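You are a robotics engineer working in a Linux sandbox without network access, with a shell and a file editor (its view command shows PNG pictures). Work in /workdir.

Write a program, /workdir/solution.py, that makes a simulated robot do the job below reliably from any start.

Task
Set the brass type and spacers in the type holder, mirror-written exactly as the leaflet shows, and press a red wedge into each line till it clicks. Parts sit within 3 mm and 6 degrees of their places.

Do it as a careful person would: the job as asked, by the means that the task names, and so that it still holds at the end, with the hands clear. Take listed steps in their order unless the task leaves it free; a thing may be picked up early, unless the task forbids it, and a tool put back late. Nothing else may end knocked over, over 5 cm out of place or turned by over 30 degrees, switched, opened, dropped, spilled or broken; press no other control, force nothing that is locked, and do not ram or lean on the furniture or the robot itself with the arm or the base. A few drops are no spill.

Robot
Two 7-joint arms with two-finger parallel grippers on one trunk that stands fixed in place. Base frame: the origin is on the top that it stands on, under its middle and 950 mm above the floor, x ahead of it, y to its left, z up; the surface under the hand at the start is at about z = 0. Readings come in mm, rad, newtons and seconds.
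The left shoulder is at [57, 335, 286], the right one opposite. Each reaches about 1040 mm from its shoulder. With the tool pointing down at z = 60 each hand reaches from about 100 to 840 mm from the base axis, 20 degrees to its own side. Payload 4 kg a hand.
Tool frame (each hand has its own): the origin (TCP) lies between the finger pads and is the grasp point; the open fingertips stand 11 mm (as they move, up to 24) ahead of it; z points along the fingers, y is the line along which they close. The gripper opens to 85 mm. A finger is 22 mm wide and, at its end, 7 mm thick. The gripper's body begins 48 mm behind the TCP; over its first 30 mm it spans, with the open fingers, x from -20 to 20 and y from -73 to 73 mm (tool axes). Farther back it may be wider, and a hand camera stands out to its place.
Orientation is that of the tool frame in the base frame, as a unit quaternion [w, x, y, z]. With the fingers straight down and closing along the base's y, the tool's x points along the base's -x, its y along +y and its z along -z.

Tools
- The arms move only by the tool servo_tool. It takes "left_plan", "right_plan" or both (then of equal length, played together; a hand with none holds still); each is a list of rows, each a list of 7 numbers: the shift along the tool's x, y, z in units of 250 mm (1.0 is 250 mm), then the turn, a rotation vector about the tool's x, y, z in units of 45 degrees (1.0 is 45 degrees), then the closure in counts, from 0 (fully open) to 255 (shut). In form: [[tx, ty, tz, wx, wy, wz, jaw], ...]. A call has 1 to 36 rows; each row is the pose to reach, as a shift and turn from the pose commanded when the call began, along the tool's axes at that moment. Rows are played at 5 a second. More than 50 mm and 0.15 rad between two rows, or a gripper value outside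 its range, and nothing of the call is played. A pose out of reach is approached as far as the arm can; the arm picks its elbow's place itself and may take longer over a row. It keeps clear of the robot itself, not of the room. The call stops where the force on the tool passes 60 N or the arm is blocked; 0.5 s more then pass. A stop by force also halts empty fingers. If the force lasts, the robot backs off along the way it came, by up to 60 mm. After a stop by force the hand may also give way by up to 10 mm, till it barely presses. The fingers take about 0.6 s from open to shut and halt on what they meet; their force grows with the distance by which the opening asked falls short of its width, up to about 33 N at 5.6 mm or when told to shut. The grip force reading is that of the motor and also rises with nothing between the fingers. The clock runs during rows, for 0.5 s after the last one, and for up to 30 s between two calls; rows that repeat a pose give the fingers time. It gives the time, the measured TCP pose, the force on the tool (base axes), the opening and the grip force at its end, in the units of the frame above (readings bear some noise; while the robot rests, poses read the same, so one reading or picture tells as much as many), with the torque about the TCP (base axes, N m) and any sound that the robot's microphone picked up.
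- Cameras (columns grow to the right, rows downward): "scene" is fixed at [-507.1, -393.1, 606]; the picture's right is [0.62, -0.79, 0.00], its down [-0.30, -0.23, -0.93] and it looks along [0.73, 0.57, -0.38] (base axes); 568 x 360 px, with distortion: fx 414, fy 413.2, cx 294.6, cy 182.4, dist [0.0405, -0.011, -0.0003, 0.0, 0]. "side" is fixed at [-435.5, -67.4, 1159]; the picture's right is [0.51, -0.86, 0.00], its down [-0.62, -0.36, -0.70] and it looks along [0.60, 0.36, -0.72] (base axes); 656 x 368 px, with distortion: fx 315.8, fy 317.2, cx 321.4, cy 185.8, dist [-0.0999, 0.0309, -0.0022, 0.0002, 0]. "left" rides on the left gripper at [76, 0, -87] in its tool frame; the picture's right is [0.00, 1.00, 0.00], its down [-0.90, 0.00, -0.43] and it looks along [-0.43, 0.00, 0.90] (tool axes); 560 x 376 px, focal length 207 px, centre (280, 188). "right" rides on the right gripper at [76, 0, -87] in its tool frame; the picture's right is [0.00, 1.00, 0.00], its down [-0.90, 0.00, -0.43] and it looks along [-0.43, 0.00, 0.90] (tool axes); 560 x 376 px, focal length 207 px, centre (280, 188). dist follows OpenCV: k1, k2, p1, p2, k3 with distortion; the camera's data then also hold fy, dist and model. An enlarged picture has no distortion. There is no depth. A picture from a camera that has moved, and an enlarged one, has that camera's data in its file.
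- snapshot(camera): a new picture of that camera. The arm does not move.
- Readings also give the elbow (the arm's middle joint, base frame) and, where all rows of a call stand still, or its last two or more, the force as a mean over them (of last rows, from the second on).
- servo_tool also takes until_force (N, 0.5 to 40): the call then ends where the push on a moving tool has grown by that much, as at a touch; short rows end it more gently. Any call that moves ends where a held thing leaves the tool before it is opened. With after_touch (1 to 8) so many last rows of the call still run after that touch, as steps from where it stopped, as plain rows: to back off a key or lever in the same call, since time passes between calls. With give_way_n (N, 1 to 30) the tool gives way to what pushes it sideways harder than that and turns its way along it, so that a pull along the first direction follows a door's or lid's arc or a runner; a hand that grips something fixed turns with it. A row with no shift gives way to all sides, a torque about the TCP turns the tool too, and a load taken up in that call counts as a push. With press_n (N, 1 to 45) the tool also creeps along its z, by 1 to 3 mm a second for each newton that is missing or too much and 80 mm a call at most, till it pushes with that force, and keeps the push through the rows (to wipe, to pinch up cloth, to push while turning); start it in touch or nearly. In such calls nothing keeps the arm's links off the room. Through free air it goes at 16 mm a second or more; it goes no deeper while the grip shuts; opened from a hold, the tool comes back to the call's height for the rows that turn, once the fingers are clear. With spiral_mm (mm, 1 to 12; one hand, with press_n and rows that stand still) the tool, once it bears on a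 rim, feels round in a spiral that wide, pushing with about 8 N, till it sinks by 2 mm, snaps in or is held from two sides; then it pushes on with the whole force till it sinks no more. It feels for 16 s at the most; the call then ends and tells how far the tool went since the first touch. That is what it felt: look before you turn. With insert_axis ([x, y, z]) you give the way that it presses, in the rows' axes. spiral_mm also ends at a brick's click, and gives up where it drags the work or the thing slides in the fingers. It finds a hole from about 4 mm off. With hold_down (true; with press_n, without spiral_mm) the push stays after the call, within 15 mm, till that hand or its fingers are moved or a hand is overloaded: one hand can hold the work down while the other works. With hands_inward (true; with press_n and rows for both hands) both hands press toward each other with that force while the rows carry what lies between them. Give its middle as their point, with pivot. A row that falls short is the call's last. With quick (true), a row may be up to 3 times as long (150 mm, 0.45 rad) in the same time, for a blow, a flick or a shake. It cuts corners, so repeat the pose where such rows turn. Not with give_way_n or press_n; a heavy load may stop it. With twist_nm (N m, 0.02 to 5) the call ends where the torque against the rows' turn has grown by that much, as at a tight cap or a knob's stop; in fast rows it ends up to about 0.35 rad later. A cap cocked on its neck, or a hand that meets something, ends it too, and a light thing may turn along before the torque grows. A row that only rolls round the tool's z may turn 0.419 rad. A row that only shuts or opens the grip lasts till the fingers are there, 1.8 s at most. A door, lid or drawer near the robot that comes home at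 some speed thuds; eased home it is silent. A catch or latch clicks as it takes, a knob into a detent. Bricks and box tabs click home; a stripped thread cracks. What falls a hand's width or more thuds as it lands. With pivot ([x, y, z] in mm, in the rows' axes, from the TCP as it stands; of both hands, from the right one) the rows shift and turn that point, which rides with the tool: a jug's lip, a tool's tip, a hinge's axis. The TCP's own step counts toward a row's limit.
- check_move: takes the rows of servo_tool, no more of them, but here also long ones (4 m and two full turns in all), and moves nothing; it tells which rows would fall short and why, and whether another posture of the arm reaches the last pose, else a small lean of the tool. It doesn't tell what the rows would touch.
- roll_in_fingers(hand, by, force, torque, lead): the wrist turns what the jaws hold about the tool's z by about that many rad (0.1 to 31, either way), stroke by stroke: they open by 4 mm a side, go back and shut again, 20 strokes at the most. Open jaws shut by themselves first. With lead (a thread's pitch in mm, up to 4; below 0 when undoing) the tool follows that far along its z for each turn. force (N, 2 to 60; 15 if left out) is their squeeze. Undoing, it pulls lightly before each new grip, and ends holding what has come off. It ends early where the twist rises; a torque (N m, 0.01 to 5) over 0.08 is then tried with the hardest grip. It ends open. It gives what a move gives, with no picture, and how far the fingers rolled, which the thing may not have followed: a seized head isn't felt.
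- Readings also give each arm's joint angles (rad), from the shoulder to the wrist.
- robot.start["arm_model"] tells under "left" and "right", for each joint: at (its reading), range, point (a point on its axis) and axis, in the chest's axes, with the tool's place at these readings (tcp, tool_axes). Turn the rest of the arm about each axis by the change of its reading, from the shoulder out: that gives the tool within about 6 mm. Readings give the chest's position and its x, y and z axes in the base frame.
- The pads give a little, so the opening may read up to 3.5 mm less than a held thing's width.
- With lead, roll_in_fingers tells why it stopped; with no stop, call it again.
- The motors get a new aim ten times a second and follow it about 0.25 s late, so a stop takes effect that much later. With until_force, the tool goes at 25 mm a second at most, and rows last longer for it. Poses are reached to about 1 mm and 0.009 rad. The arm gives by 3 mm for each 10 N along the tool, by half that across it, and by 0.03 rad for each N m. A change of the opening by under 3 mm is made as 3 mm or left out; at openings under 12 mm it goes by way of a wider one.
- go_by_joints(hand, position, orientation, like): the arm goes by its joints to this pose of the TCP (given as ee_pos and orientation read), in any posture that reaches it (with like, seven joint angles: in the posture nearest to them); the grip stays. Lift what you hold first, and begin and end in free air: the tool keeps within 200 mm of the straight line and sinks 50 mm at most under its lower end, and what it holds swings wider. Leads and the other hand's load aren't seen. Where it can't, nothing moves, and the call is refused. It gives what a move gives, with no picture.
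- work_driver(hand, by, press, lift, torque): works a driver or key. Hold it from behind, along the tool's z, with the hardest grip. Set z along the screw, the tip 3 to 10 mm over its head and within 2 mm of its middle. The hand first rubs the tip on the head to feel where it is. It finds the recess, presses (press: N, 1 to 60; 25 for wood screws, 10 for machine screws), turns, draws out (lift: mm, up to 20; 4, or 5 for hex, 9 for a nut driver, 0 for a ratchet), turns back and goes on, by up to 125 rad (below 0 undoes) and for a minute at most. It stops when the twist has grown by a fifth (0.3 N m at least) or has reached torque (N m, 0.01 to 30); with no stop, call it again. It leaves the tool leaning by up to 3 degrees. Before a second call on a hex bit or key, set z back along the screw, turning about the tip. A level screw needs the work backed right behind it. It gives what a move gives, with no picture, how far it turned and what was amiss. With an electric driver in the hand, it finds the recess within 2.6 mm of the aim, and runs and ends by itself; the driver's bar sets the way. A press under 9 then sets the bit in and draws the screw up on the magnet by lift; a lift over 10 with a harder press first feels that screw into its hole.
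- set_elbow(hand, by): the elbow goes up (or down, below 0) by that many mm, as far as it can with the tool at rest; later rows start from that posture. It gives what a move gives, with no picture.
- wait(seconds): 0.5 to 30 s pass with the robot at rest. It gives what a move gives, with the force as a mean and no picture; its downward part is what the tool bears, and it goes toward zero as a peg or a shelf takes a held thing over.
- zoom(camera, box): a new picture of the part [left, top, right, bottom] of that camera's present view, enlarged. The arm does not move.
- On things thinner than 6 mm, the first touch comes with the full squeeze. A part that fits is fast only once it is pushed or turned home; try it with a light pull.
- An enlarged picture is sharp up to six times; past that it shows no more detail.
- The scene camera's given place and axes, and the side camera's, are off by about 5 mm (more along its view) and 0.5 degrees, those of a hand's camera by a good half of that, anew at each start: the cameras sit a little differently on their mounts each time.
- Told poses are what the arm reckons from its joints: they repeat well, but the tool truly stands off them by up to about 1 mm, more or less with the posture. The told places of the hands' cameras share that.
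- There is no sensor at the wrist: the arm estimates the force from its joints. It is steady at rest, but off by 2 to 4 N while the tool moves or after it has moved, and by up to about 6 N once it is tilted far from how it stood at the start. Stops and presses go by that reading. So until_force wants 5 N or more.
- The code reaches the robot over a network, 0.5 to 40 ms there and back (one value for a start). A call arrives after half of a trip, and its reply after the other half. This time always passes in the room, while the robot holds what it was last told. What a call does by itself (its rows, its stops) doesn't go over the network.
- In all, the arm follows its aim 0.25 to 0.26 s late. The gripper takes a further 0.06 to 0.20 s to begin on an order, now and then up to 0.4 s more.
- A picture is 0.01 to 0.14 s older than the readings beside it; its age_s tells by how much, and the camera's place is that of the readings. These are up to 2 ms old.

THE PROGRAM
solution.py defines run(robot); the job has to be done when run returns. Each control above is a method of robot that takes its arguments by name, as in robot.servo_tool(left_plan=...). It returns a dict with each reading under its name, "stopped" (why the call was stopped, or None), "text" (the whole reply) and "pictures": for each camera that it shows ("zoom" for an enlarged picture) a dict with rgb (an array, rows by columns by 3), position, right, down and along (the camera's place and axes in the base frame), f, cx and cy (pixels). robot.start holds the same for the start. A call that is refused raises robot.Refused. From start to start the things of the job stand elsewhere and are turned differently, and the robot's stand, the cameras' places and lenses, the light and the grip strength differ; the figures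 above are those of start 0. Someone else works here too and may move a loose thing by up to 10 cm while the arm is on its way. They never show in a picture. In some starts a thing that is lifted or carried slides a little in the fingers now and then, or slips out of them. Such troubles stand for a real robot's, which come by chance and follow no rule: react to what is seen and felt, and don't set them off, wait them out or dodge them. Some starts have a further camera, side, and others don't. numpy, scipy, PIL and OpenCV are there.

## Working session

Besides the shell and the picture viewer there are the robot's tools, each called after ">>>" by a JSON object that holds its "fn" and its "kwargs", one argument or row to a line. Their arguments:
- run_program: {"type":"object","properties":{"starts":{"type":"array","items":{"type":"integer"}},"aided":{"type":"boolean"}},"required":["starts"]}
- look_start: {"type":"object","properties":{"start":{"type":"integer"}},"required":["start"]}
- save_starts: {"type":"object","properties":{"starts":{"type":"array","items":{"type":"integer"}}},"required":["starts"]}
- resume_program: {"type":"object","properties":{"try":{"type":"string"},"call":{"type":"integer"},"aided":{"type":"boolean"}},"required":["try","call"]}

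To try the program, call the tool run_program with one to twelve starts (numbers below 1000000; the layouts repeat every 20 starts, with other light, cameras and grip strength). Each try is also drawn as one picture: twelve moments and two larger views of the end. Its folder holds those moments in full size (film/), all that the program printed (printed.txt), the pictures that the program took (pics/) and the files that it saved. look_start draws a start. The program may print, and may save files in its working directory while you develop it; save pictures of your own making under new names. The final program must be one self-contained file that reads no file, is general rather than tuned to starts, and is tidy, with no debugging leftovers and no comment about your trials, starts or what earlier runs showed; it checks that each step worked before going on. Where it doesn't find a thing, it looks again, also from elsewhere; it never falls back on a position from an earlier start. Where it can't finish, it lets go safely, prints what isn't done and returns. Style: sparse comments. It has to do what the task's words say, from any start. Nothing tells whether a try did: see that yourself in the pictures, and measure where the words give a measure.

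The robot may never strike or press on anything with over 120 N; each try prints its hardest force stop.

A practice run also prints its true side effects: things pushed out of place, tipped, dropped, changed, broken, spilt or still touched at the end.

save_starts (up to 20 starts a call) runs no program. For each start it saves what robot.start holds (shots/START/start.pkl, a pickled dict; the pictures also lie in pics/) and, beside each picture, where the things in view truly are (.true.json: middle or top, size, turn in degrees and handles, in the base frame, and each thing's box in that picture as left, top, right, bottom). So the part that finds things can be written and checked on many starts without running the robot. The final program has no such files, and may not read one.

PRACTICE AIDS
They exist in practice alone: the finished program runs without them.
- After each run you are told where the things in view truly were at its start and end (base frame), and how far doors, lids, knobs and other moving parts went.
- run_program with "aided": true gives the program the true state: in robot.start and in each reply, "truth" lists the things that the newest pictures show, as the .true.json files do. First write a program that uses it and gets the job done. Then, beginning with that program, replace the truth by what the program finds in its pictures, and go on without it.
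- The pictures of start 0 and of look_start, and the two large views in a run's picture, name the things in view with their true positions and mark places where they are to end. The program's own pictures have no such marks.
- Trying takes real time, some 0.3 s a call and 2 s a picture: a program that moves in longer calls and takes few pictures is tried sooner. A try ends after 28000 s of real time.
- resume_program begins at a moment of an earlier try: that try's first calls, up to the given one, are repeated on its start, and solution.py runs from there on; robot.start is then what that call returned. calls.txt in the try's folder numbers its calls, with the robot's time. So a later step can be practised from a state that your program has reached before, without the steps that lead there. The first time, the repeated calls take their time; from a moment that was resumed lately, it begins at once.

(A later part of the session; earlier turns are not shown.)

```bash
cd /workdir && cat mk.sh && wc -l dev/*.py && cat dev/p0.py dev/p1.py
```

```text
#!/bin/bash
cd /workdir; cat dev/p0.py dev/p1.py dev/p2.py dev/p3.py dev/p4.py dev/p5.py $(for f in "$@"; do echo dev/$f.py; done) > solution.py; python -m py_compile solution.py; wc -l solution.py
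    54 dev/dbg.py
    35 dev/e1.py
    20 dev/e2.py
    29 dev/e3.py
    14 dev/e4.py
     9 dev/e5.py
    12 dev/e6.py
    82 dev/old_p4.py
   124 dev/p0.py
   328 dev/p1.py
   247 dev/p2.py
   262 dev/p3.py
   184 dev/p4.py
   544 dev/p5.py
   109 dev/v0.py
    70 dev/xlib.py
  2123 total
"""Sets two lines of brass type in the type holder and locks each with a red wedge."""
from collections import Counter
from contextlib import suppress

import cv2
import numpy as np
from scipy.spatial import ConvexHull, cKDTree
from scipy.spatial.transform import Rotation

# The leaflet's lines, from the holder's plain end toward its red strip.
LINES = (("U", "R", "B", "A", "N", "I", "S", "M", "O", "wedge"),
         ("wide", "T", "O", "M", "O", "thin", "2", "wide", "wedge"))
SPARES = ("E", "L")
STOCK = Counter(LINES[0] + LINES[1] + SPARES)

# Width in mm, and the mirrored outline in tenths of a mm with the black on its left.
LETTERS = {
    "U": (16.25, "-67,77 -67,-27 -63,-44 -53,-61 -35,-72 -12,-78 12,-78 35,-72 53,-61 63,-44 67,-27 67,77 36,77 "
                 "35,-26 28,-41 20,-49 8,-53 -8,-53 -20,-49 -28,-41 -35,-26 -36,77"),
    "R": (17.2, "-16,77 -35,73 -49,65 -57,55 -63,41 -63,21 -58,8 -46,-5 -29,-13 -70,-77 -35,-77 0,-18 39,-18 39,-77 "
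                "71,-77 71,77 / 39,52 39,7 -10,7 -23,12 -30,23 -30,38 -22,48 -10,52"),
    "B": (16.6, "-11,77 -30,74 -47,67 -57,53 -59,35 -55,19 -41,4 -60,-8 -67,-24 -68,-43 -61,-58 -45,-71 -20,-77 "
                "68,-77 68,77 / 36,-9 36,-52 -10,-52 -26,-50 -35,-38 -36,-23 -29,-14 -17,-9 / "
                "36,53 36,15 -6,15 -20,20 -26,30 -27,42 -19,50 -7,53"),
    "A": (17.8, "-19,77 -75,-77 -44,-77 -30,-38 30,-38 44,-77 75,-77 19,77 / 0,53 21,-12 -21,-12"),
    "N": (15.05, "-66,77 -66,-77 -29,-77 37,36 37,-77 66,-77 66,77 29,77 -37,-36 -37,77"),
    "I": (8.8, "-16,77 -16,-77 16,-77 16,77"),
    "S": (15.5, "-16,79 -41,74 -55,62 -63,41 -32,36 -23,50 -13,55 7,56 21,51 29,41 26,27 16,20 -34,9 -50,2 -59,-6 "
                "-66,-19 -68,-30 -66,-44 -60,-58 -46,-71 -19,-79 19,-79 46,-70 61,-55 66,-37 37,-32 31,-45 21,-52 "
                "7,-55 -11,-55 -25,-52 -35,-42 -34,-26 -21,-16 27,-5 47,5 56,16 59,28 59,44 55,57 42,71 18,79"),
    "M": (19.2, "-78,77 -78,-77 -50,-77 -50,44 -11,-77 11,-77 50,44 50,-77 78,-77 78,77 36,77 0,-34 -36,77"),
    "O": (18.45, "-15,79 -39,72 -60,56 -73,35 -78,10 -78,-10 -73,-35 -60,-56 -39,-72 -15,-79 15,-79 39,-72 60,-56 "
                 "73,-35 78,-10 78,10 73,35 60,56 39,72 15,79 / 10,53 25,48 36,37 43,22 46,0 43,-22 36,-37 25,-48 "
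                 "10,-53 -10,-53 -25,-48 -36,-37 -43,-22 -46,0 -43,22 -36,37 -25,48 -10,53"),
    "T": (14.2, "-65,77 -65,52 -16,52 -16,-77 16,-77 16,52 65,52 65,77"),
    "2": (13.0, "-9,79 -32,73 -44,63 -50,49 -52,36 -50,19 -37,-1 7,-38 16,-53 -54,-53 -54,-78 53,-78 53,-56 45,-41 "
                "27,-20 -9,11 -17,22 -20,34 -18,46 -9,53 5,54 16,47 22,33 52,34 45,57 34,70 16,77"),
    "E": (13.6, "-58,77 -58,52 31,52 31,13 -51,13 -51,-11 31,-11 31,-52 -62,-52 -62,-77 62,-77 62,77"),
    "L": (12.5, "26,77 26,-52 -58,-52 -58,-77 58,-77 58,77"),
}
BODY, RELIEF, TRAY_FLOOR = 21.0, 1.9, 9.0

EX, EY, EZ = np.eye(3)
QUARTER_TURNS = np.round(Rotation.create_group("O").as_matrix())


def unit(v):
    v = np.asarray(v, float)
    return v / (np.linalg.norm(v, axis=-1, keepdims=True) + 1e-12)


def spin(vector):
    return Rotation.from_rotvec(vector).as_matrix()


def about(axis, degrees):
    return spin(unit(axis) * np.radians(degrees))


def turn_of(R):
    return Rotation.from_matrix(R).as_rotvec()


def squared(R):
    """The same box's axes, renamed so that z points up most."""
    return max(R @ QUARTER_TURNS, key=lambda Q: Q[2, 2])


def angle_of(R):
    return np.degrees(np.linalg.norm(turn_of(R)))


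def wrap(degrees):
    return (degrees + 180) % 360 - 180


def bearing(v):
    return np.degrees(np.arctan2(v[1], v[0]))


def grid(xs, ys, z=0.0):
    x, y = np.meshgrid(xs, ys)
    return np.dstack([x, y, np.full(x.shape, float(z))])


class Pose:
    def __init__(self, p=(0, 0, 0), R=np.eye(3)):
        self.p, self.R = np.array(p, float), np.array(R, float)

    def __call__(self, points):
        return np.asarray(points, float) @ self.R.T + self.p

    def __mul__(self, other):
        return Pose(self(other.p), self.R @ other.R)

    def inv(self):
        return Pose(-self.R.T @ self.p, self.R.T)

    def moved(self, shift, turn=(0, 0, 0)):
        return Pose(self.p + shift, spin(turn) @ self.R)

    @property
    def yaw(self):
        return bearing(self.R[:, 1]) - 90


def strokes(segments, spacing, inset=0.0):
    """Points along (start, end) segments, their directions and the length that each stands for."""
    points, along, lengths = [], [], []
    for a, b in np.asarray(segments, float):
        length = np.linalg.norm(b - a) - 2 * inset
        n = max(1, round(length / spacing))
        points.append(a + (inset + (np.arange(n)[:, None] + 0.5) / n * length) * unit(b - a))
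        along += [unit(b - a)] * n
        lengths += [length / n] * n
    return np.vstack(points), np.array(along), np.array(lengths)


def loop(corners):
    return list(zip(corners, np.roll(corners, -1, 0)))


def rectangle(x0, x1, y0, y1, z):
    return np.array([(x0, y0, z), (x1, y0, z), (x1, y1, z), (x0, y1, z)], float)


# ---------------------------------------------------------------- seeing

LOOSE, RESTING, PINCHED = (10, 10, 5, 0.15, 0.15, 0.3), (10, 10, 0.03, 3e-4, 3e-4, 0.3), (3, 0.2, 3, 0.003, 0.1, 0.003)


class View:
    """A hand camera's picture; mount is the camera's true pose in its told frame."""

    def __init__(self, picture, mount, balance=1.0):
        axes = np.stack([picture[k] for k in ("right", "down", "along")], 1)
        self.told = Pose(picture["position"], Rotation.from_matrix(axes).as_matrix())
        self.pose = self.told * mount
        self.f, self.centre = picture["f"], np.array([picture["cx"], picture["cy"]]) - 0.5
        self.rgb = cv2.GaussianBlur((picture["rgb"] * balance).astype(np.float32), (0, 0), 0.7)
        r, g, b = np.moveaxis(self.rgb, -1, 0)
        chroma = [cv2.GaussianBlur(c, (0, 0), 0.7) for c in (1.8 * (r - g), 1.2 * (g - b))]
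        self.tone = np.dstack([0.35 * r + 0.5 * g + 0.15 * b + 20] + chroma)
        self.size = np.array(self.rgb.shape[1::-1])
        self.screens = []

    def pixels(self, points):
        q = (points - self.pose.p) @ self.pose.R
        return self.centre + self.f * q[..., :2] / np.maximum(q[..., 2:], 1.0)

    def pixel_size(self, point):
        return float((point - self.pose.p) @ self.pose.R[:, 2]) / self.f

    def sees(self, points, screens=()):
        uv = self.pixels(points)
        seen = np.all((uv > 2) & (uv < self.size - 3), -1)
        for pose, half in (*self.screens, *screens):
            eye = (self.pose.p - pose.p) @ pose.R
            rays = (points - self.pose.p) @ pose.R + 1e-9
            a, b = (-half - eye) / rays, (half - eye) / rays
            enter, leave = np.minimum(a, b).max(-1), np.maximum(a, b).min(-1)
            seen &= (enter > leave) | (enter > 0.995)
        return seen

    def sample(self, image, points):
        uv = self.pixels(points).astype(np.float32)
        return cv2.remap(image, uv[..., 0], uv[..., 1], cv2.INTER_LINEAR, borderMode=cv2.BORDER_REPLICATE)

    def find_edges(self, points, along, dark, reach):
        """For each model point: its search direction, the offset (mm) of the edge seen, its strength."""
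        normal = unit(np.cross(along, points - self.pose.p))
        pixel = self.pixel_size(points.mean(0))
        step = max(pixel / 2, reach / 10)
        gap = max(1, round(pixel / step))
        count = int(reach / step) + gap + 2
        offsets = np.arange(-count, count + 1) * step
        band = points[:, None] + offsets[:, None] * normal[:, None]
        profile = sum(self.sample(self.tone, band + k * along[:, None]) for k in (-0.4, 0, 0.4))
        change = (profile[:, 2 * gap:] - profile[:, :-2 * gap]) / profile[..., :1].mean(1, keepdims=True)
        offsets = offsets[gap:-gap]
        side = np.sign(np.sum(normal * dark, 1))[:, None]
        darkening = -side * (change[..., 0] + 0.3 * change[..., 2])
        strength = np.where(side == 0, np.linalg.norm(change, axis=2), np.maximum(darkening, 0))
        inner = strength[:, 1:-1]
        peaks = (inner >= strength[:, :-2]) & (inner > strength[:, 2:])
        merit = peaks * inner / (inner + 0.15) * np.exp(-(offsets[1:-1] / reach) ** 2)
        k, i = merit.argmax(1) + 1, np.arange(len(points))
        a, b, c = strength[i, k - 1], strength[i, k], strength[i, k + 1]
        offset = offsets[k] + step * np.clip(0.5 * (a - c) / np.minimum(a - 2 * b + c, -1e-6), -0.5, 0.5)
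        return normal, offset, b * peaks[i, k - 1]


class Shape:
    """A kind of piece about its body's middle: x along the line, y the letter's up, z its face."""

    def __init__(self, name, colour, width, height, glyph="", foot=None):
        self.name, self.colour = name, colour
        self.half = x, y, z = np.array([width, BODY, height]) / 2
        self.boxes = [(Pose(), self.half)]
        rings = [rectangle(-x, x, -y, y, z), rectangle(-x, x, -y, y, -z)]
        if foot:
            rings[1:] = rectangle(-x, x, -y, y, foot[2] - z), rectangle(-foot[0], foot[0], -foot[1], foot[1], -z)
        self.corners = np.vstack(rings)
        edges = loop(rings[0]) + loop(rings[-1]) + [e for a, b in zip(rings, rings[1:]) for e in zip(a, b)]
        edges += loop(rings[1])[1::2] if foot else []
        self.edges = strokes(edges, 1.5, 0.4)
        planes = ConvexHull(self.corners).equations
        self.normals = planes[:, :3]
        self.borders = np.abs(self.edges[0] @ planes[:, :3].T + planes[:, 3]) < 1e-6
        self.skin = np.vstack([self.edges[0][::2], *(grid(np.linspace(-x, x, 5), np.linspace(-y, y, 5), k * z).reshape(-1, 3)
                                                    for k in (0, 1))])
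        flips = [np.eye(3), np.diag([-1, -1, 1]), np.diag([1, -1, -1]), np.diag([-1, 1, -1])]
        self.twins = flips if colour == "grey" else flips[:2 if name in ("O", "I", "N", "wedge") else 1]
        self.glyph = None
        if glyph:
            loops = [np.array([(*map(int, v.split(",")), 10 * z) for v in part.split()]) / 10
                     for part in glyph.split("/")]
            self.glyph = strokes([e for corners in loops for e in loop(corners)], 1.5)
            self.ink = cv2.fillPoly(np.zeros((300, 300), np.uint8),
                                    [np.int32(c[:, :2] * 10 + 150.5) for c in loops], 1)
            self.face = grid(np.arange(0.4 - x, x - 0.3, 0.5), np.arange(-9, 9.1, 0.5), z).reshape(-1, 3)
            self.corners = np.vstack([self.corners, loops[0] + RELIEF * EZ])
            self.skin = np.vstack([self.skin, self.glyph[0][::2] + RELIEF * EZ])

    def behind_ink(self, points, eye):
        """Whether the raised letter lies between points on the face and the eye."""
        rays = eye - points
        rise = self.half[2] + RELIEF - points[:, 2:]
        spots = points + np.array([0, 0.33, 0.67, 1])[:, None, None] * rays * rise / np.maximum(rays[:, 2:], 5)
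        col, row = np.moveaxis(np.clip(spots[..., :2] * 10 + 150.5, 0, 299).astype(int), -1, 0)
        return self.ink[row, col].any(0)

    def outline(self, eye):
        """The edges that show from the eye: points, directions, lengths, dark sides."""
        points, along, lengths = self.edges
        facing = unit(eye - points) @ self.normals.T > 0.04
        show = (facing & self.borders).any(1)
        if self.glyph is None or unit(eye)[2] < 0.35:
            return points[show], along[show], lengths[show], 0 * along[show]
        show &= (points[:, 2] < self.half[2] - 0.1) | ~self.behind_ink(points, eye)
        marks, ways, spans = self.glyph
        dark = np.cross(EZ, ways)
        raised = np.sum(dark * (eye - marks), 1) > 0
        clear = raised | ~self.behind_ink(marks - 0.5 * dark, eye)
        marks = marks + raised[:, None] * RELIEF * EZ
        return (np.vstack([points[show], marks[clear]]), np.vstack([along[show], ways[clear]]),
                np.r_[lengths[show], spans[clear]], np.vstack([0 * along[show], dark[clear]]))


SHAPES = {name: Shape(name, "brass", width, 21.5, glyph) for name, (width, glyph) in LETTERS.items()}
SHAPES.update(wide=Shape("wide", "grey", 26.9, 20), thin=Shape("thin", "grey", 7.7, 20),
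              wedge=Shape("wedge", "red", 13.8, 21.3, foot=(3.8, 9.8, 7)))


class Piece:
    def __init__(self, shape, pose):
        self.shape, self.pose = shape, pose
        self.score, self.match, self.views, self.sure = 0.0, 0.0, [], False

    @property
    def name(self):
        return self.shape.name

    @property
    def corners(self):
        return self.pose(self.shape.corners)

    @property
    def box(self):
        return self.pose, self.shape.half

    @property
    def boxes(self):
        return [(self.pose * pose, half) for pose, half in self.shape.boxes]

    @property
    def bottom(self):
        return self.corners[:, 2].min()

    @property
    def clear(self):
        return self.match > 0.58 or self.score > 80

    @property
    def upright(self):
        return self.pose.R[2, 2] > 0.996

    @property
    def standing(self):
        return self.pose.R[2, 2] > 0.72

    @property
    def lean(self):
        return np.degrees(np.arccos(min(1.0, np.abs(self.pose.R[2]).max())))

    def evidence(self, view, reach, screens):
        points, along, lengths, dark = self.shape.outline(self.pose.inv()(view.pose.p))
        points = self.pose(points)
        normal, offset, strength = view.find_edges(points, along @ self.pose.R.T, dark @ self.pose.R.T, reach)
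        if self.shape.colour == "grey":
            # Bare steel mirrors what it stands on, so its edges are faint, the low ones most of all.
            strength, lengths = 1.6 * strength, lengths * np.where(points[:, 2] < self.pose.p[2] - 3, 0.5, 1)
        return points, normal, offset, strength / (strength + 0.07), lengths * view.sees(points, screens)

    def fit(self, views, reaches=(3, 2, 1.2, 0.8, 0.6), screens=(), play=LOOSE, axes=np.eye(3)):
        """Draws the pose onto the edges seen; play says how free it is along and about the axes."""
        start, both = self.pose, np.kron(np.eye(2), axes)
        stiffness = both @ np.diag(np.array(play) ** -2.0) @ both.T
        for reach in reaches:
            A, b = stiffness, -stiffness @ np.r_[self.pose.p - start.p, turn_of(self.pose.R @ start.R.T)]
            for view in views:
                points, normal, offset, clarity, lengths = self.evidence(view, reach, screens)
                weight = lengths * clarity ** 2 / (1 + (2.5 * offset / reach) ** 2) / reach ** 2
                J = np.c_[normal, np.cross(points - self.pose.p, normal)]
                A, b = A + J.T @ (J * weight[:, None]), b + J.T @ (weight * offset)
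            step = np.linalg.solve(A, b)
            self.pose = self.pose.moved(step[:3], step[3:])
        return self.judge(views, screens)

    def judge(self, views, screens=(), across=None):
        """Sets match (the share of the outline seen, or of the part across an axis) and score (to rank guesses by)."""
        found = total = ink = 0.0
        for view in views:
            slack = 0.15 + 0.5 * view.pixel_size(self.pose.p)
            _, normal, offset, clarity, lengths = self.evidence(view, 2 * slack, screens)
            if across is not None:
                lengths = 2 * lengths * (np.abs(normal @ across) > 0.5)
            found += lengths @ (clarity * np.exp(-0.5 * (offset / slack) ** 2))
            total += lengths.sum()
            ink += self.ink_score(view, screens)
        self.match = found / max(total, 40.0)
        self.score = (found - 0.3 * total + ink) / max(len(views), 1)
        return self

    def ink_score(self, view, screens):
        """How well the black in the view agrees with the raised letter."""
        shape, eye = self.shape, self.pose.inv()(view.pose.p)
        if shape.glyph is None:
            return 0.0
        slant = unit(eye - shape.half[2] * EZ)[2]
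        if slant < 0.3:
            points = self.pose(shape.face[shape.behind_ink(shape.face, 1e4 * EZ)] + 0.6 * RELIEF * EZ)
            seen = view.sees(points, [(self.pose, shape.half + 0.3), *screens])
            if seen.sum() < 20:
                return 0.0
            red = view.sample(view.rgb, np.vstack([self.pose.p + 5 * unit(view.pose.p - self.pose.p), points[seen]])[None])[0, :, 0]
            return 30 * (np.mean(red[1:] < 0.25 * red[0] + 18) - 0.5) * min(1, 3 * seen.mean())
        points = self.pose(shape.face)
        seen = view.sees(points, screens)
        if seen.mean() < 0.5:
            return 0.0
        black = shape.behind_ink(shape.face, eye)[seen]
        gold = view.sample(view.rgb, points[None, seen])[0] @ [1, 0, -0.8]
        return 200 * slant * (-unit(black - black.mean()) @ unit(gold - gold.mean()) - 0.55)


def colour_at(views, points):
    samples = [view.sample(view.rgb, points[None])[0][view.sees(points)] for view in views]
    r, g, b = np.vstack(samples + [np.zeros((1, 3))]).mean(0) + 3
    if max(r, g) < 50:
        return "black"
    if r > 2.3 * g:
        return "red"
    return "brass" if r > 1.45 * b else "grey"


def ridges(view, points):
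    """Edges seen on a level grid of points, as thin lines that hold twice their direction."""
    tone = view.sample(view.tone, points)
    dx, dy = (cv2.Sobel(tone, cv2.CV_32F, k, 1 - k) / (8 * tone[..., :1]) for k in (1, 0))
    field = np.dstack([(dx * dx - dy * dy).sum(2), 2 * (dx * dy).sum(2)])
    energy = cv2.GaussianBlur((dx * dx + dy * dy).sum(2), (0, 0), 1.3)
    seen = cv2.erode(view.sees(points).astype(np.float32), np.ones((5, 5)))
    return np.dstack([field / (1.6 * energy + 0.02 ** 2)[..., None] * seen[..., None], seen])


class Slices:
    """Where the views agree on edges, plane by plane, over a patch of the table."""

    STEP, LEVEL = 0.7, 22.0

    def __init__(self, views, centre, half):
        self.centre, self.half = np.array(centre[:2], float), np.array(half, float)
        self.origin = self.centre - self.half - 30
        points = grid(*(a + np.arange(0, 2 * h + 60, self.STEP) for a, h in zip(self.origin, self.half)), self.LEVEL)
        self.views = [view for view in views if view.sees(points[::20, ::20]).any()]
        self.maps = [ridges(view, points) for view in self.views]

    def agreement(self, points):
        total = np.zeros(points.shape, np.float32)
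        x, y, z = np.moveaxis(points, -1, 0).astype(np.float32)
        for view, edges in zip(self.views, self.maps):
            (ex, ey), ez = ((view.pose.p[:2] - self.origin) / self.STEP).tolist(), float(view.pose.p[2])
            scale = (ez - self.LEVEL) / self.STEP / (ez - z)
            total += cv2.remap(edges, ex + (x - float(view.pose.p[0])) * scale,
                               ey + (y - float(view.pose.p[1])) * scale, cv2.INTER_LINEAR)
        return total[..., :2] / np.maximum(total[..., 2:], min(3, len(self.views)))

    def cloud(self, top=72):
        """Points on the edges of whatever stands here, and twice each edge's direction."""
        xs, ys = (np.arange(c - h, c + h) for c, h in zip(self.centre, self.half))
        found = []
        for z in np.arange(0, top, 2.0):
            plane = grid(xs, ys, z)
            field = self.agreement(plane)
            strength = np.hypot(field[..., 0], field[..., 1])
            merit = strength + 3 * cv2.GaussianBlur(np.maximum(strength - 0.4, 0), (0, 0), 2.5)
            found.append([a[strength > 0.55] for a in (plane, field, merit)])
        points, ways, merit = map(np.concatenate, zip(*found))
        wins, votes = np.zeros((2, len(points)))
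        for view in self.views:
            seen = view.sees(points)
            col, row = np.int32(view.pixels(points[seen]) + 0.5).T
            best = np.zeros(view.size[::-1], np.float32)
            np.maximum.at(best, (row, col), merit[seen])
            wins[seen] += merit[seen] > 0.85 * cv2.dilate(best, np.ones((3, 3)))[row, col]
            votes += seen
        sure = (votes >= 3) & (wins > 0.7 * votes)
        return points[sure], unit(ways[sure])

    def faces(self, heights):
        """Level rectangles with one side as long as a body, best first: (score, pose, width)."""
        nx, ny = (self.half / self.STEP).astype(int)
        plane = grid(np.arange(-nx, nx + 1) * self.STEP, np.arange(-ny, ny + 1) * self.STEP)
        end, spans, found = round(BODY / 2 / self.STEP), np.arange(5, 21), []
        for z in heights:
            frame = Pose([*self.centre, z])
            field = cv2.GaussianBlur(self.agreement(frame(plane)), (0, 0), 0.6)
            for angle in range(0, 180, 6):
                R = about(EZ, angle)
                mid = (np.abs(R[:2, :2].T) @ [nx, ny]).astype(int) + 22
                across = field @ np.float32([np.cos(np.radians(2 * angle)), np.sin(np.radians(2 * angle))])
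                across = cv2.warpAffine(across, np.c_[R[:2, :2].T, mid - R[:2, :2].T @ [nx, ny]], tuple(2 * mid))
                stubs = cv2.blur(across, (9, 1))
                rows, cols = np.nonzero(np.maximum(stubs[:-2 * end], stubs[2 * end:]) < -0.17)
                if not len(rows):
                    continue
                rows, cols = rows[:, None] + end, np.clip(cols[:, None], 21, 2 * mid[0] - 22)
                flanks, run = cv2.blur(across, (1, 2 * end - 3)), np.cumsum(across, 1)
                sides = np.stack([flanks[rows, cols + k] for k in (-spans, spans)] + [
                    (run[rows + k, cols - spans] - run[rows + k, cols + spans - 1]) / (2 * spans - 1) for k in (-end, end)])
                score = 0.6 * sides.mean(0) + 0.4 * sides.min(0)
                best, span = score.max(1), spans[score.argmax(1)]
                for i in np.flatnonzero(best > 0.24):
                    at = R @ [cols[i, 0] - mid[0], rows[i, 0] - mid[1], 0] * self.STEP
                    found.append((best[i], frame, at, R, 2 * span[i] * self.STEP))
        kept, spots = [], np.zeros((0, 3))
        for score, frame, at, R, width in sorted(found, key=lambda f: -f[0]):
            if not (np.linalg.norm(spots - frame(at), axis=1) < 6).any():
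                kept.append((score, frame * Pose(at, R), width))
                spots = np.vstack([spots, frame(at)])
        return kept
```

```bash
cd /workdir && cat dev/p5.py
```

```text
# ---------------------------------------------------------------- the job

class GiveUp(Exception):
    pass


class Mishap(Exception):
    """A step went wrong in a way that can be put right."""


def around(centre, x, y, heights=(0, 30)):
    return np.vstack([rectangle(-x, x, -y, y, z) for z in heights]) + [centre[0], centre[1], 0]


def cube(centre, half):
    return around(centre, half, half, (centre[2] - half / 2, centre[2] + half / 2))


def plausible(piece):
    return piece.match > (0.5 if piece.shape.glyph and piece.standing else 0.38)


class Job:
    HOME_YAW, LOOK_HEIGHT, SURVEY_HEIGHT = 90.0, 105.0, 165.0
    TILES = (-70, -165), (-70, -325), (115, -325), (115, -165), (115, -5)
    OUTER_TILES = (-70, -5), (-70, 100), (115, 100), (115, -440), (-70, -440)

    def __init__(self, robot):
        self.robot, self.arm, self.forme = robot, Arm(robot, "left"), Holder()
        self.scene, self.held = Scene(self.arm), None
        self.last_seen, self.dropped, self.pad_give = None, False, []

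    # Getting about

    def clear_the_way(self):
        other = Arm(self.robot, "right")
        for arm in (other, self.arm):
            arm.move(Pose([*arm.pose.p[:2], max(arm.pose.p[2], 340)], arm.pose.R))
        other.move(hand_at([250, -470, 400], -130))

    def rise(self, height):
        self.go(Pose([*self.arm.pose.p[:2], max(height, self.arm.pose.p[2])], self.arm.pose.R))

    def go(self, *goals, step=None, **options):
        """Moves the hand, and notices if it loses what it holds."""
        arm, start = self.arm, self.arm.pose.p
        done = arm.move(*goals, step=step or (25 if self.held else 40), **options)
        if self.held and arm.stopped:
            arm.move(rest=2)
        if self.held and arm.gap < np.ptp(self.held.corners[:, 1]) - 2.5:
            log('LOST', self.held.name, arm.gap, arm.pose.p)
            back = (start - arm.pose.p) * [1, 1, 0]
            self.held, self.dropped = None, True
            self.last_seen = arm.pose.p + unit(back) * min(60, np.linalg.norm(back))
            self.rise(75)
            raise Mishap
        return done

    def safe_height(self, goal, gap):
        """The lowest height at which the hand and its load clear everything on the way to the goal."""
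        arm, scene = self.arm, self.scene
        load = [(Pose(self.held.pose.p), np.abs(self.held.pose.R) @ self.held.shape.half)] if self.held else []
        things = np.vstack([scene.solids(), scene.clutter]) if scene.holder else np.zeros((0, 3))
        height = max(arm.pose.p[2], goal.p[2], 45)
        while True:
            ways = [Pose([*pose.p[:2], height], pose.R) for pose in (arm.pose, goal)]
            checks = (distances(pose, gap, things, load) for pose in arm.path(ways, 15, ways[0]))
            if all(min(gaps.min(initial=99), lowest - 20) > 8 for gaps, lowest in checks):
                return height
            height += 10

    def travel(self, goal, gap=None):
        arm = self.arm
        for attempt in range(3):
            if self.scene.holder and (attempt == 2 or arm.wrist_flipped and (attempt or not self.held)):
                self.rise(150)
                middle = [self.scene.anchor[0] + 40, self.scene.anchor[1] - 150, 330]
                self.go(Pose(middle, arm.pose.R))
                arm.unwind(hand_at(middle, self.HOME_YAW))
            arm.raise_elbow()
            height = self.safe_height(goal, max(arm.gap, gap or 0)) + 60 * attempt
            if height > arm.pose.p[2] + 3 and gap is not None:
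                self.rise(height)
            ways = [Pose([*end.p[:2], height], end.R) for end in (arm.pose, goal) if height > end.p[2] + 3 for _ in range(2)]
            if self.go(*ways, goal, gap=gap, rest=2):
                return
            log('TRAVEL failed', attempt, arm.stopped, arm.miss(goal), arm.joints)
        raise Mishap

    def lookout(self, p, yaw):
        """A pose near p, at its height, that the arm can take and that keeps off the tall things."""
        p, anchor = np.array(p, float), self.scene.anchor
        if p[2] < 320:
            p[:2] = np.clip(p[:2], anchor + [-170, -400], anchor + [140, 20])
        for _ in range(100):
            way = (p - self.arm.shoulder) * [1, 1, 0]
            twist = (yaw - bearing(way)) % 360
            pose = hand_at(p, yaw + np.clip(twist, 30, 330) - twist)
            if self.arm.reaches(pose, 8):
                break
            p += 5 * (unit(unit(way) - EY) if np.linalg.norm(way) < 400 else -unit(way))
        return pose

    def look(self, points, eye, height, yaw=HOME_YAW):
        """A view of the points with the camera above eye and the fingertips at this height."""
        goal = self.lookout([*(eye[:2] + 76 * about(EZ, yaw)[:2, 0]), height], yaw)
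        self.travel(goal, gap=None if self.held else 85)
        view = self.arm.picture(points)
        if self.held:
            view.screens.append((self.arm.pose * self.held.pose, self.held.shape.half + 3))
        return view

    # Finding things

    def find_holder(self):
        scene = self.scene
        looks = [(eye, 330) for eye in ([330, 110], [330, -60], [430, 250], [250, 280], [480, 0])]
        if scene.holder:
            looks.insert(0, (scene.holder.pose.p[:2] - [0, 90], 130))
        for eye, height in looks:
            middle = np.add(eye, [0, 90])
            view = self.look(around(middle, 220, 220), np.array(eye), height)
            likeness, pose = spot_holder(self.forme, view, middle, (150, 170))
            log('holder', likeness, pose.p, pose.yaw)
            if likeness > 0.6:
                scene.holder = Piece(self.forme, pose).fit([view], (4, 3, 2), play=RESTING)
                scene.anchor = pose.p[:2] if scene.anchor is None else scene.anchor
                return
        raise GiveUp("the type holder was not found")

    def track_holder(self, views):
        """Refits the holder; tells whether it was still about where it had been."""
        holder = self.scene.holder
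        screens = [(holder.pose * piece.pose, piece.shape.half) for piece in self.forme.pieces]
        seen = Piece(self.forme, holder.pose).fit(views, screens=screens, play=RESTING)
        log('channel', seen.match, Piece(self.forme, seen.pose).judge(views, screens, seen.pose.R[:, 0]).match, sp(holder.pose.inv() * seen.pose))
        found = seen.match > 0.45 and seen.judge(views, screens, across=seen.pose.R[:, 0]).match > 0.35
        if found:
            holder.pose = seen.pose
        return found

    def calibrate_camera(self):
        holder, views = self.scene.holder, []
        for yaw, height, side in ((30, 200, 50), (120, 200, -50), (210, 200, 50), (290, 200, -40),
                                  (270, 90, 0), (180, 90, 0), (90, 90, 0), (20, 90, 0)):
            eye = holder.pose.p - 25 * EY + about(EZ, yaw) @ [-55, side, 0]
            views.append(self.look(holder.pose(rectangle(-100, 100, -48, 48, Holder.TOP)), eye, height, yaw))
        mount = calibrate(views, holder)
        log('mount', sp(mount), 'holder', sp(holder.pose), 'match', holder.match, [round(Piece(self.forme, holder.pose).judge([v]).match, 2) for v in views])
        if min(holder.judge([view]).match for view in views) < 0.35:
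            return False
        rib = holder.pose(grid(np.arange(-70, 70, 2), np.arange(-8, 9), Holder.TOP))
        self.arm.mount, self.arm.balance = mount, 125 / np.mean([view.sample(view.rgb, rib) for view in views[:4]], (0, 1, 2))
        return True

    def scan(self, centre, half, height, spread, top):
        """Four views of a patch from its own corners."""
        R, x = about(EZ, self.HOME_YAW), self.scene.anchor[0]
        middle = np.array([np.clip(centre[0], x - 170 + spread, x + 140 - spread), centre[1], 0])
        near = half[1] - 0.27 * (height + 85)
        return [self.look(around(centre, *half, (0, top - 7)), middle + R @ [-near - back * spread, side * spread, 0], height)
                for back, side in ((0, -0.8), (1.2, -1), (1.4, 0.8), (0.2, 1))]

    def top_near(self, spot, reach):
        """The greatest height at which a loose piece's top can be near the spot."""
        return 37 if outside(np.array([[*spot[:2], 0]]), [self.scene.holder.box], reach)[0] else 66

    def take_stock(self, views, centre, half, covered, hints, top):
        """Notes afresh the pieces on a patch of the table."""
        scene = self.scene
        beyond = [piece for piece in scene.loose if not covered(piece.pose.p)]
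        fixed = [scene.holder] + [p for p in beyond if p.sure and (np.abs(p.pose.p[:2] - centre) < half + 40).all()]
        known = []
        for piece in scene.loose:
            seeing = [view for view in views if view.sees(piece.pose.p)]
            if piece.sure and piece not in beyond:
                again = Piece(piece.shape, piece.pose).fit(seeing, (1.8, 1.2, 0.8, 0.6), scene.holder.boxes)
                if again.match > 0.38 and angle_of(again.pose.R @ piece.pose.R.T) < 8:
                    again.pose.R, again.sure = piece.pose.R, True
                    known.append(again)
        found, cloud = find_pieces(views, centre, half, fixed, known, hints, top)
        scene.loose = [piece for piece in found if covered(piece.pose.p)]
        scene.loose += [p for p in beyond if all(overlap(p.box, other.box) < 2 for other in scene.loose)]
        scene.loose += [p for p in found if not covered(p.pose.p) and all(overlap(p.box, other.box) < 2 for other in scene.loose)]
        return [piece for piece in found if piece in scene.loose and not piece.sure], cloud

    def survey(self, tiles, anywhere=False):
        """Looks over tiles of the table; anywhere takes in the top of the holder too."""
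        scene, half = self.scene, np.array([112, 90])
        tiles = scene.anchor + tiles
        top = max(self.top_near(tile, 90) for tile in tiles) if anywhere else 37
        views = [view for tile in tiles for view in self.scan(tile, half, self.SURVEY_HEIGHT, 70, top)]
        keep('survey%04d' % _count[0], dict(views=pack(views), anchor=scene.anchor, holder=(scene.holder.pose.p, scene.holder.pose.R), tiles=tiles, top=top, state=snapshot(self)))
        if top > 37:
            self.check_line_ends()

        def covered(points):
            return (np.abs(points[..., None, :2] - tiles) < half - 10).all(-1).any(-1)

        centre, reach = (tiles.max(0) + tiles.min(0)) / 2, np.ptp(tiles, axis=0) / 2 + half
        found, (points, ways) = self.take_stock(views, centre, reach, covered, (), top)
        for piece in found:
            piece.sure = piece.standing and piece.score > 70 and covered(piece.pose.p)
            log('  found', show(piece))
        scene.note_clutter(points, ways, covered)

    def examine(self, spot):
        """Looks closely at a spot and notes afresh what lies there."""
        scene, half, top = self.scene, np.array([30, 30]), self.top_near(spot, 15)
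        views = self.scan(spot, (34, 28), self.LOOK_HEIGHT + top - 37, 65, top)
        keep('near%04d' % _count[0], dict(views=pack(views), spot=spot, top=top, state=snapshot(self)))

        def covered(point):
            return np.linalg.norm(point[:2] - spot[:2]) < 18

        scene.loose = [piece for piece in scene.loose if np.linalg.norm(piece.pose.p[:2] - spot[:2]) > 8]
        for piece in self.take_stock(views, spot[:2], half, covered, [spot], top)[0]:
            scene.loose.remove(piece)
            if covered(piece.pose.p) and piece.shape.glyph and abs(piece.pose.R[2, 2]) < 0.72 and piece.score > 22:
                log('  first', show(piece))
                facing = unit(piece.pose.R[:, 2] * [1, 1, 0])
                side_view = self.look(cube(piece.pose.p, 25), piece.pose.p + 160 * facing, 90, bearing(-facing))
                screens = scene.holder.boxes + [other.box for other in scene.loose if other.sure]
                piece = identify(piece.fit([*piece.views, side_view], (1.0, 0.6), screens), [*piece.views, side_view], screens)
            piece.sure = covered(piece.pose.p) and piece.score > (14 if piece.shape.colour == "grey" else 22)
            log('  examined', show(piece), piece.sure)
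            if piece.sure:
                scene.forget_clutter(piece)
            if piece.sure or not covered(piece.pose.p) and piece.score > 22:
                scene.loose.append(piece)

    def stand_in_for(self, name):
        """A lying letter of about this width that was taken for one of which there are too many."""
        counts, shape = Counter(piece.name for piece in self.scene.loose + self.forme.pieces if piece.sure), SHAPES[name]
        for piece in self.scene.loose:
            if (piece.sure and shape.glyph and piece.shape.glyph and not piece.standing
                    and counts[piece.name] > STOCK[piece.name] and abs(piece.shape.half[0] - shape.half[0]) < 1.3):
                piece.shape = shape
                return piece

    def find(self, name):
        """A piece of this name whose pose is known; looks ever farther afield for it."""
        scene, searches = self.scene, [self.TILES, self.OUTER_TILES, self.TILES]
        if self.last_seen is not None:
            searches.insert(0, [self.last_seen[:2] - scene.anchor])
        if self.dropped:
            self.dropped = False
            self.survey(searches.pop(0), anywhere=True)
        for _ in range(60):
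            named = sorted((p for p in scene.loose if p.name == name), key=lambda p: (not p.sure, not p.upright, -p.score))
            if named and named[0].sure:
                return named[0]
            if piece := self.stand_in_for(name):
                return piece
            unsure = sorted((p for p in scene.loose if not p.sure and (p.shape.colour == "red") == (name == "wedge")),
                            key=lambda p: (p.shape.colour != SHAPES[name].colour, -p.score))
            if named or unsure:
                self.examine((named + unsure)[0].pose.p)
            elif searches:
                self.survey(searches.pop(0), anywhere=True)
            else:
                break
        raise GiveUp(f"no {name} was found")

    def view_holder(self):
        """Two views of the whole holder, which is refitted to them."""
        for _ in range(2):
            holder = self.scene.holder
            points = holder.pose(around([0, 0], 95, 48, [30]))
            views = [self.look(points, holder.pose.p + [side, -50, 0], 110) for side in (-35, 35)]
            if self.track_holder(views):
                break
            self.find_holder()
        return views

    def still_set(self, piece, views):
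        holder = self.scene.holder
        screens = [(holder.pose * pose, half) for pose, half in self.forme.boxes if pose is not piece.pose]
        seen = Piece(piece.shape, holder.pose * piece.pose).fit(views, (2, 1.2, 0.8, 0.6), screens, RESTING)
        off = (holder.pose * piece.pose).inv() * seen.pose
        log('  still', piece.name, seen.match, sp(off))
        return seen.match > (0.42 if piece.shape.glyph else 0.3) and np.linalg.norm(off.p) < 3 and angle_of(off.R) < 6

    def check_line_ends(self):
        """Takes pieces that were knocked out of an open line's end off the list of those set."""
        views = self.view_holder()
        for pieces in self.forme.lines:
            while pieces and pieces[-1].name != "wedge" and not self.still_set(pieces[-1], views):
                self.scene.loose.append(Piece(pieces[-1].shape, self.scene.holder.pose * pieces.pop().pose))

    # Handling pieces

    def pick(self, piece, grip):
        arm, scene = self.arm, self.scene
        hand = piece.pose * grip.hand
        up = unit(EZ - hand.R[2, 1] * hand.R[:, 1])
        clear = (piece.corners @ up).max() - hand.p @ up + 11 * abs(hand.R[:, 0] @ up)
        self.travel(hand.moved((clear + 14) * up), gap=grip.gap)
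        view = arm.picture(cube(piece.pose.p, 22))
        others = scene.holder.boxes + [other.box for other in scene.loose if other is not piece and other.sure]
        seen = Piece(piece.shape, piece.pose).fit([view], screens=others, play=RESTING)
        log('hover', show(seen), 'shift', seen.pose.p - piece.pose.p, wrap(seen.pose.yaw - piece.pose.yaw))
        piece.sure, self.last_seen = False, piece.pose.p
        if not plausible(seen):
            raise Mishap
        hand = seen.pose * grip.hand
        self.go(hand.moved((clear + 4) * up))
        self.go(hand, until_force=8)
        miss = hand.inv()(arm.pose.p)
        if np.linalg.norm(miss) < 3:
            self.go(gap=0)
        excess = arm.gap - grip.width - np.median(self.pad_give or [0])
        log('closed', arm.gap, grip.width, excess, miss, arm.force)
        rolled = piece.shape.colour == "grey" and abs(grip.hand.R[0, 1]) < 0.5 and 0.6 < excess * np.sign(20.5 - grip.width) < 1.5
        if rolled or not -3.5 < excess < 1.5:
            self.go(gap=grip.gap)
            self.go(arm.aim.moved((clear + 14) * up))
            if rolled:
                piece.pose, piece.sure = seen.pose * Pose(R=about(EX, 90)), True
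            raise Mishap
        if piece.shape.glyph and piece.upright and grip.width == BODY:
            self.pad_give.append(arm.gap - BODY)
        self.held = Piece(piece.shape, (grip.hand * Pose(miss * [1, 0, 1])).inv())
        scene.loose.remove(piece)
        self.go(arm.aim.moved((clear + 14) * up))

    def check_hold(self, points=()):
        """A view of the held piece, which also tells where it sits in the fingers now."""
        arm = self.arm
        expected = arm.pose * self.held.pose
        view = arm.picture(np.vstack([cube(expected.p, 22), *points]))
        slides = [(x, z, turn) for x in (0, -4, 4) for z in (0, 4, 8) for turn in (0, -12, 12, -26, 26)]
        fits = []
        for x, z, turn in slides:
            guess = expected.moved(arm.pose.R @ [x, 0, z], np.radians(turn) * arm.pose.R[:, 1])
            fits.append(Piece(self.held.shape, guess).fit([view], play=PINCHED, axes=arm.pose.R))
            if fits[0].match > 0.68:
                break
        seen = max(fits, key=lambda fit: fit.score + 12 * (fit is fits[0]))
        slide, ray = seen.pose.p - expected.p, unit(expected.p - view.pose.p)
        log('hold', seen.match, fits[0].match, sp(expected.inv() * seen.pose), 'across', np.linalg.norm(np.cross(slide, ray)), 'gap', arm.gap)
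        if np.linalg.norm(np.cross(slide, ray)) < 1.2 and abs(slide @ ray) < 3:
            seen.pose = seen.pose.moved(-(slide @ ray) * ray)
        if seen.match > 0.4:
            self.held.pose = arm.pose.inv() * seen.pose
        view.screens.append(seen.box)
        return view

    def release(self):
        arm = self.arm
        piece, self.held = Piece(self.held.shape, arm.pose * self.held.pose), None
        self.go(gap=np.ptp(piece.corners @ arm.pose.R[:, 1]) + 7)
        self.go(arm.aim.moved(30 * EZ), rest=1)
        self.last_seen = piece.pose.p
        return piece

    def put_down(self, goal):
        """Stands the held piece on the table; it has to be looked at again before it is trusted."""
        self.travel(goal.moved(14 * EZ) * self.held.pose.inv())
        self.check_hold()
        hand = goal * self.held.pose.inv()
        if not self.arm.reaches(hand):
            hand = Pose(goal.p, self.arm.pose.R) * Pose(-self.held.pose.p)
        lowest = min((hand * self.held.pose)(self.held.shape.corners)[:, 2].min(), distances(hand, self.arm.gap, np.zeros((0, 3)))[1])
        hand = hand.moved(-lowest * EZ)
        self.go(hand.moved(7 * EZ))
        self.go(hand.moved(-0.3 * EZ), until_force=6, step=2)
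        log('put', self.arm.pose.p - hand.p, self.arm.force)
        self.scene.loose.append(self.release())

    def put_aside(self):
        scene = self.scene
        now = self.arm.pose * self.held.pose
        flat = squared(now.R)
        level = spin(np.arccos(min(1, flat[2, 2])) * unit(np.cross(flat[:, 2], EZ))) @ now.R
        self.put_down(Pose([*scene.free_spots(scene.solids())[0], np.abs(level[2]) @ self.held.shape.half], level))

    def beside(self, slot):
        return self.scene.holder.pose(around([slot.p[0], slot.p[1] / 3], 45, 40, [Holder.TOP]))

    def fit_to_set(self):
        """Whether the held piece sits in the fingers so that they stay off the rim and the piece before."""
        shape, hand = self.held.shape, self.held.pose.inv()
        tips = hand([[11, 0, 0], [-11, 0, 0]])
        return (tips[:, 2].min() + shape.half[2] > Holder.TOP - Holder.FLOOR + 0.5 and tips[:, 0].max() < shape.half[0] + 2
                and tips[:, 2].min() < shape.half[2] - 2 and -hand.R[2, 2] > 0.9)

    def line_up(self, slot, shift):
        """Brings the held piece to a place above its slot, by sight."""
        def goal():
            return self.scene.holder.pose * slot.moved(shift) * self.held.pose.inv()

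        for _ in range(5):
            if not (self.fit_to_set() and self.arm.reaches(goal())):
                break
            self.travel(goal())
            if not self.track_holder([self.check_hold([self.beside(slot)])]):
                self.find_holder()
            elif self.arm.miss(goal()) < 4 and self.fit_to_set():
                return
        raise Mishap

    def insert(self, line):
        arm, scene, shape = self.arm, self.scene, self.held.shape
        slot, wedge = self.forme.slot(shape, line), shape.name == "wedge"
        back = 0 if wedge else 4

        def hand(x, y, z):
            return scene.holder.pose * slot.moved([x, y, z]) * self.held.pose.inv()

        for side in (0, 0.7, -0.7, 1.4, -1.4):
            self.line_up(slot, [-back, 0, 28])
            self.go(hand(-back, side, 25))
            self.go(hand(-back, side, 0.2), until_force=7, step=5)
            height = (arm.pose.p - hand(0, 0, 0).p)[2]
            log('lowered', hand(-back, 0, 0).inv()(arm.pose.p), arm.force)
            if height < (6 if wedge else 3):
                break
            self.go(arm.aim.moved(12 * EZ))
        else:
            raise Mishap
        if not wedge:
            self.go(hand(self.forme.slack(line) + 0.5, side / 2, height + 0.2), step=2.5)
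            log('slid', self.forme.slack(line), hand(0, 0, 0).inv()(arm.pose.p), arm.force)
        piece = self.release()
        view = arm.picture(self.beside(slot))
        view.screens.append(piece.box)
        tracked = self.track_holder([view])
        view.screens.pop()
        piece.pose = scene.holder.pose * slot.moved(max(0, height) * wedge * EZ)
        piece.fit([view], screens=scene.holder.boxes, play=RESTING)
        log('SET', shape.name, piece.match, sp((scene.holder.pose * slot).inv() * piece.pose))
        piece.sure = tracked and plausible(piece) and scene.seated(piece, line)
        scene.loose.append(piece)
        if not tracked:
            self.view_holder()
        return piece

    def press_wedge(self, wedge):
        """Presses on the wedge with the shut fingers; tells whether it clicked."""
        arm, shape = self.arm, wedge.shape
        top = Pose(wedge.pose.p, self.scene.holder.pose.R) * Pose(shape.half[2] * EZ)
        grips = [Grip(shape, np.eye(3), 2 if tilt < 0 else 5, shape.half[2], tilt) for tilt in (0, -8, -15)]
        hand = top * (self.scene.usable(grips, top) or grips)[0].hand
        self.travel(hand.moved(14 * EZ), gap=0)
        self.go(hand.moved(-2.5 * EZ), until_force=6)
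        log('touch', arm.pose.p - hand.p, arm.force)
        for force in (18, 32, 45):
            if not arm.clicked and arm.force[2] > 2.5:
                self.go(press_n=force, rest=5)
                log('press', force, arm.pose.p - hand.p, arm.force, arm.clicked)
        self.go(hand.moved(22 * EZ), rest=1)
        return arm.clicked

    def make_room(self, piece, line):
        """Moves away a neighbour that keeps the fingers from the piece."""
        def distance(other):
            return np.linalg.norm(other.pose.p - piece.pose.p)

        for other in sorted((p for p in self.scene.loose if p is not piece and distance(p) < 50), key=distance):
            if not other.sure:
                return self.examine(other.pose.p)
            if other.name not in SPARES and (plan := self.scene.plan(other, line, aside=True)):
                other.pose, grip, goal = plan
                self.pick(other, grip)
                return self.put_down(goal)
        piece.sure = False

    def advance(self, name, line):
        """Takes one step toward having this piece in the line's next place."""
        scene = self.scene
        seated = [piece for piece in scene.loose if piece.name == name and piece.sure and scene.seated(piece, line)]
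        piece = seated[0] if seated else self.find(name)
        if not scene.seated(piece, line):
            if not (plan := scene.plan(piece, line)):
                return self.make_room(piece, line)
            piece.pose, grip, goal = plan
            self.arm.clicked = False
            self.pick(piece, grip)
            return self.put_down(goal) if goal else self.insert(line)
        if name == "wedge" and not self.press_wedge(piece):
            piece.sure = False
            return self.view_holder()
        scene.loose.remove(piece)
        self.forme.add(piece.shape, line, scene.holder.pose.inv()(piece.pose.p)[0])
        self.last_seen = None
        save_state(self, name)

    def set_type(self):
        self.clear_the_way()
        for _ in range(3):
            self.find_holder()
            if self.calibrate_camera():
                break
        else:
            raise GiveUp("the hand's camera could not be matched to the holder")
        self.survey(self.TILES)
        save_state(self, 'start')
        self.set_lines()

    def set_lines(self):
        steps = Counter()
        for line, names in enumerate(LINES):
            while (count := len(self.forme.lines[line])) < len(names):
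                steps[line, count] += 1
                if steps[line, count] > 14:
                    raise GiveUp(f"the {names[count]} could not be set in line {line + 1}")
                log('=====', names[count])
                try:
                    if self.held:
                        self.put_aside()
                    self.advance(names[count], line)
                except Mishap:
                    log('MISHAP', _tb.format_exc().split('\n')[-4].strip()[:90])

    def faults(self):
        views = self.view_holder()
        return [f"the {piece.name} in line {line + 1} is not seen in its place"
                for line, pieces in enumerate(self.forme.lines) for piece in pieces if not self.still_set(piece, views)]

    def withdraw(self):
        """Puts down what the hand still holds and takes the hand up, clear of everything."""
        with suppress(Mishap, self.robot.Refused):
            if self.held:
                self.put_aside()
        with suppress(Mishap, self.robot.Refused):
            self.rise(140)
            if self.scene.holder and not self.held:
                self.travel(self.lookout([*(self.scene.anchor + [40, -120]), 250], self.HOME_YAW), gap=85)


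def run(robot):
    job = Job(robot)
    try:
        job.set_type()
        faults = job.faults()
    except (GiveUp, Mishap, robot.Refused) as trouble:
        faults = [str(trouble) or "the arm could not get where it had to"]
        faults += [f"line {line + 1} still lacks {' '.join(names[len(done):])}"
                   for line, (names, done) in enumerate(zip(LINES, job.forme.lines)) if len(done) < len(names)]
    job.withdraw()
    print("Not done: " + "; ".join(faults) if faults else "Both lines are set and their wedges have clicked.")
```

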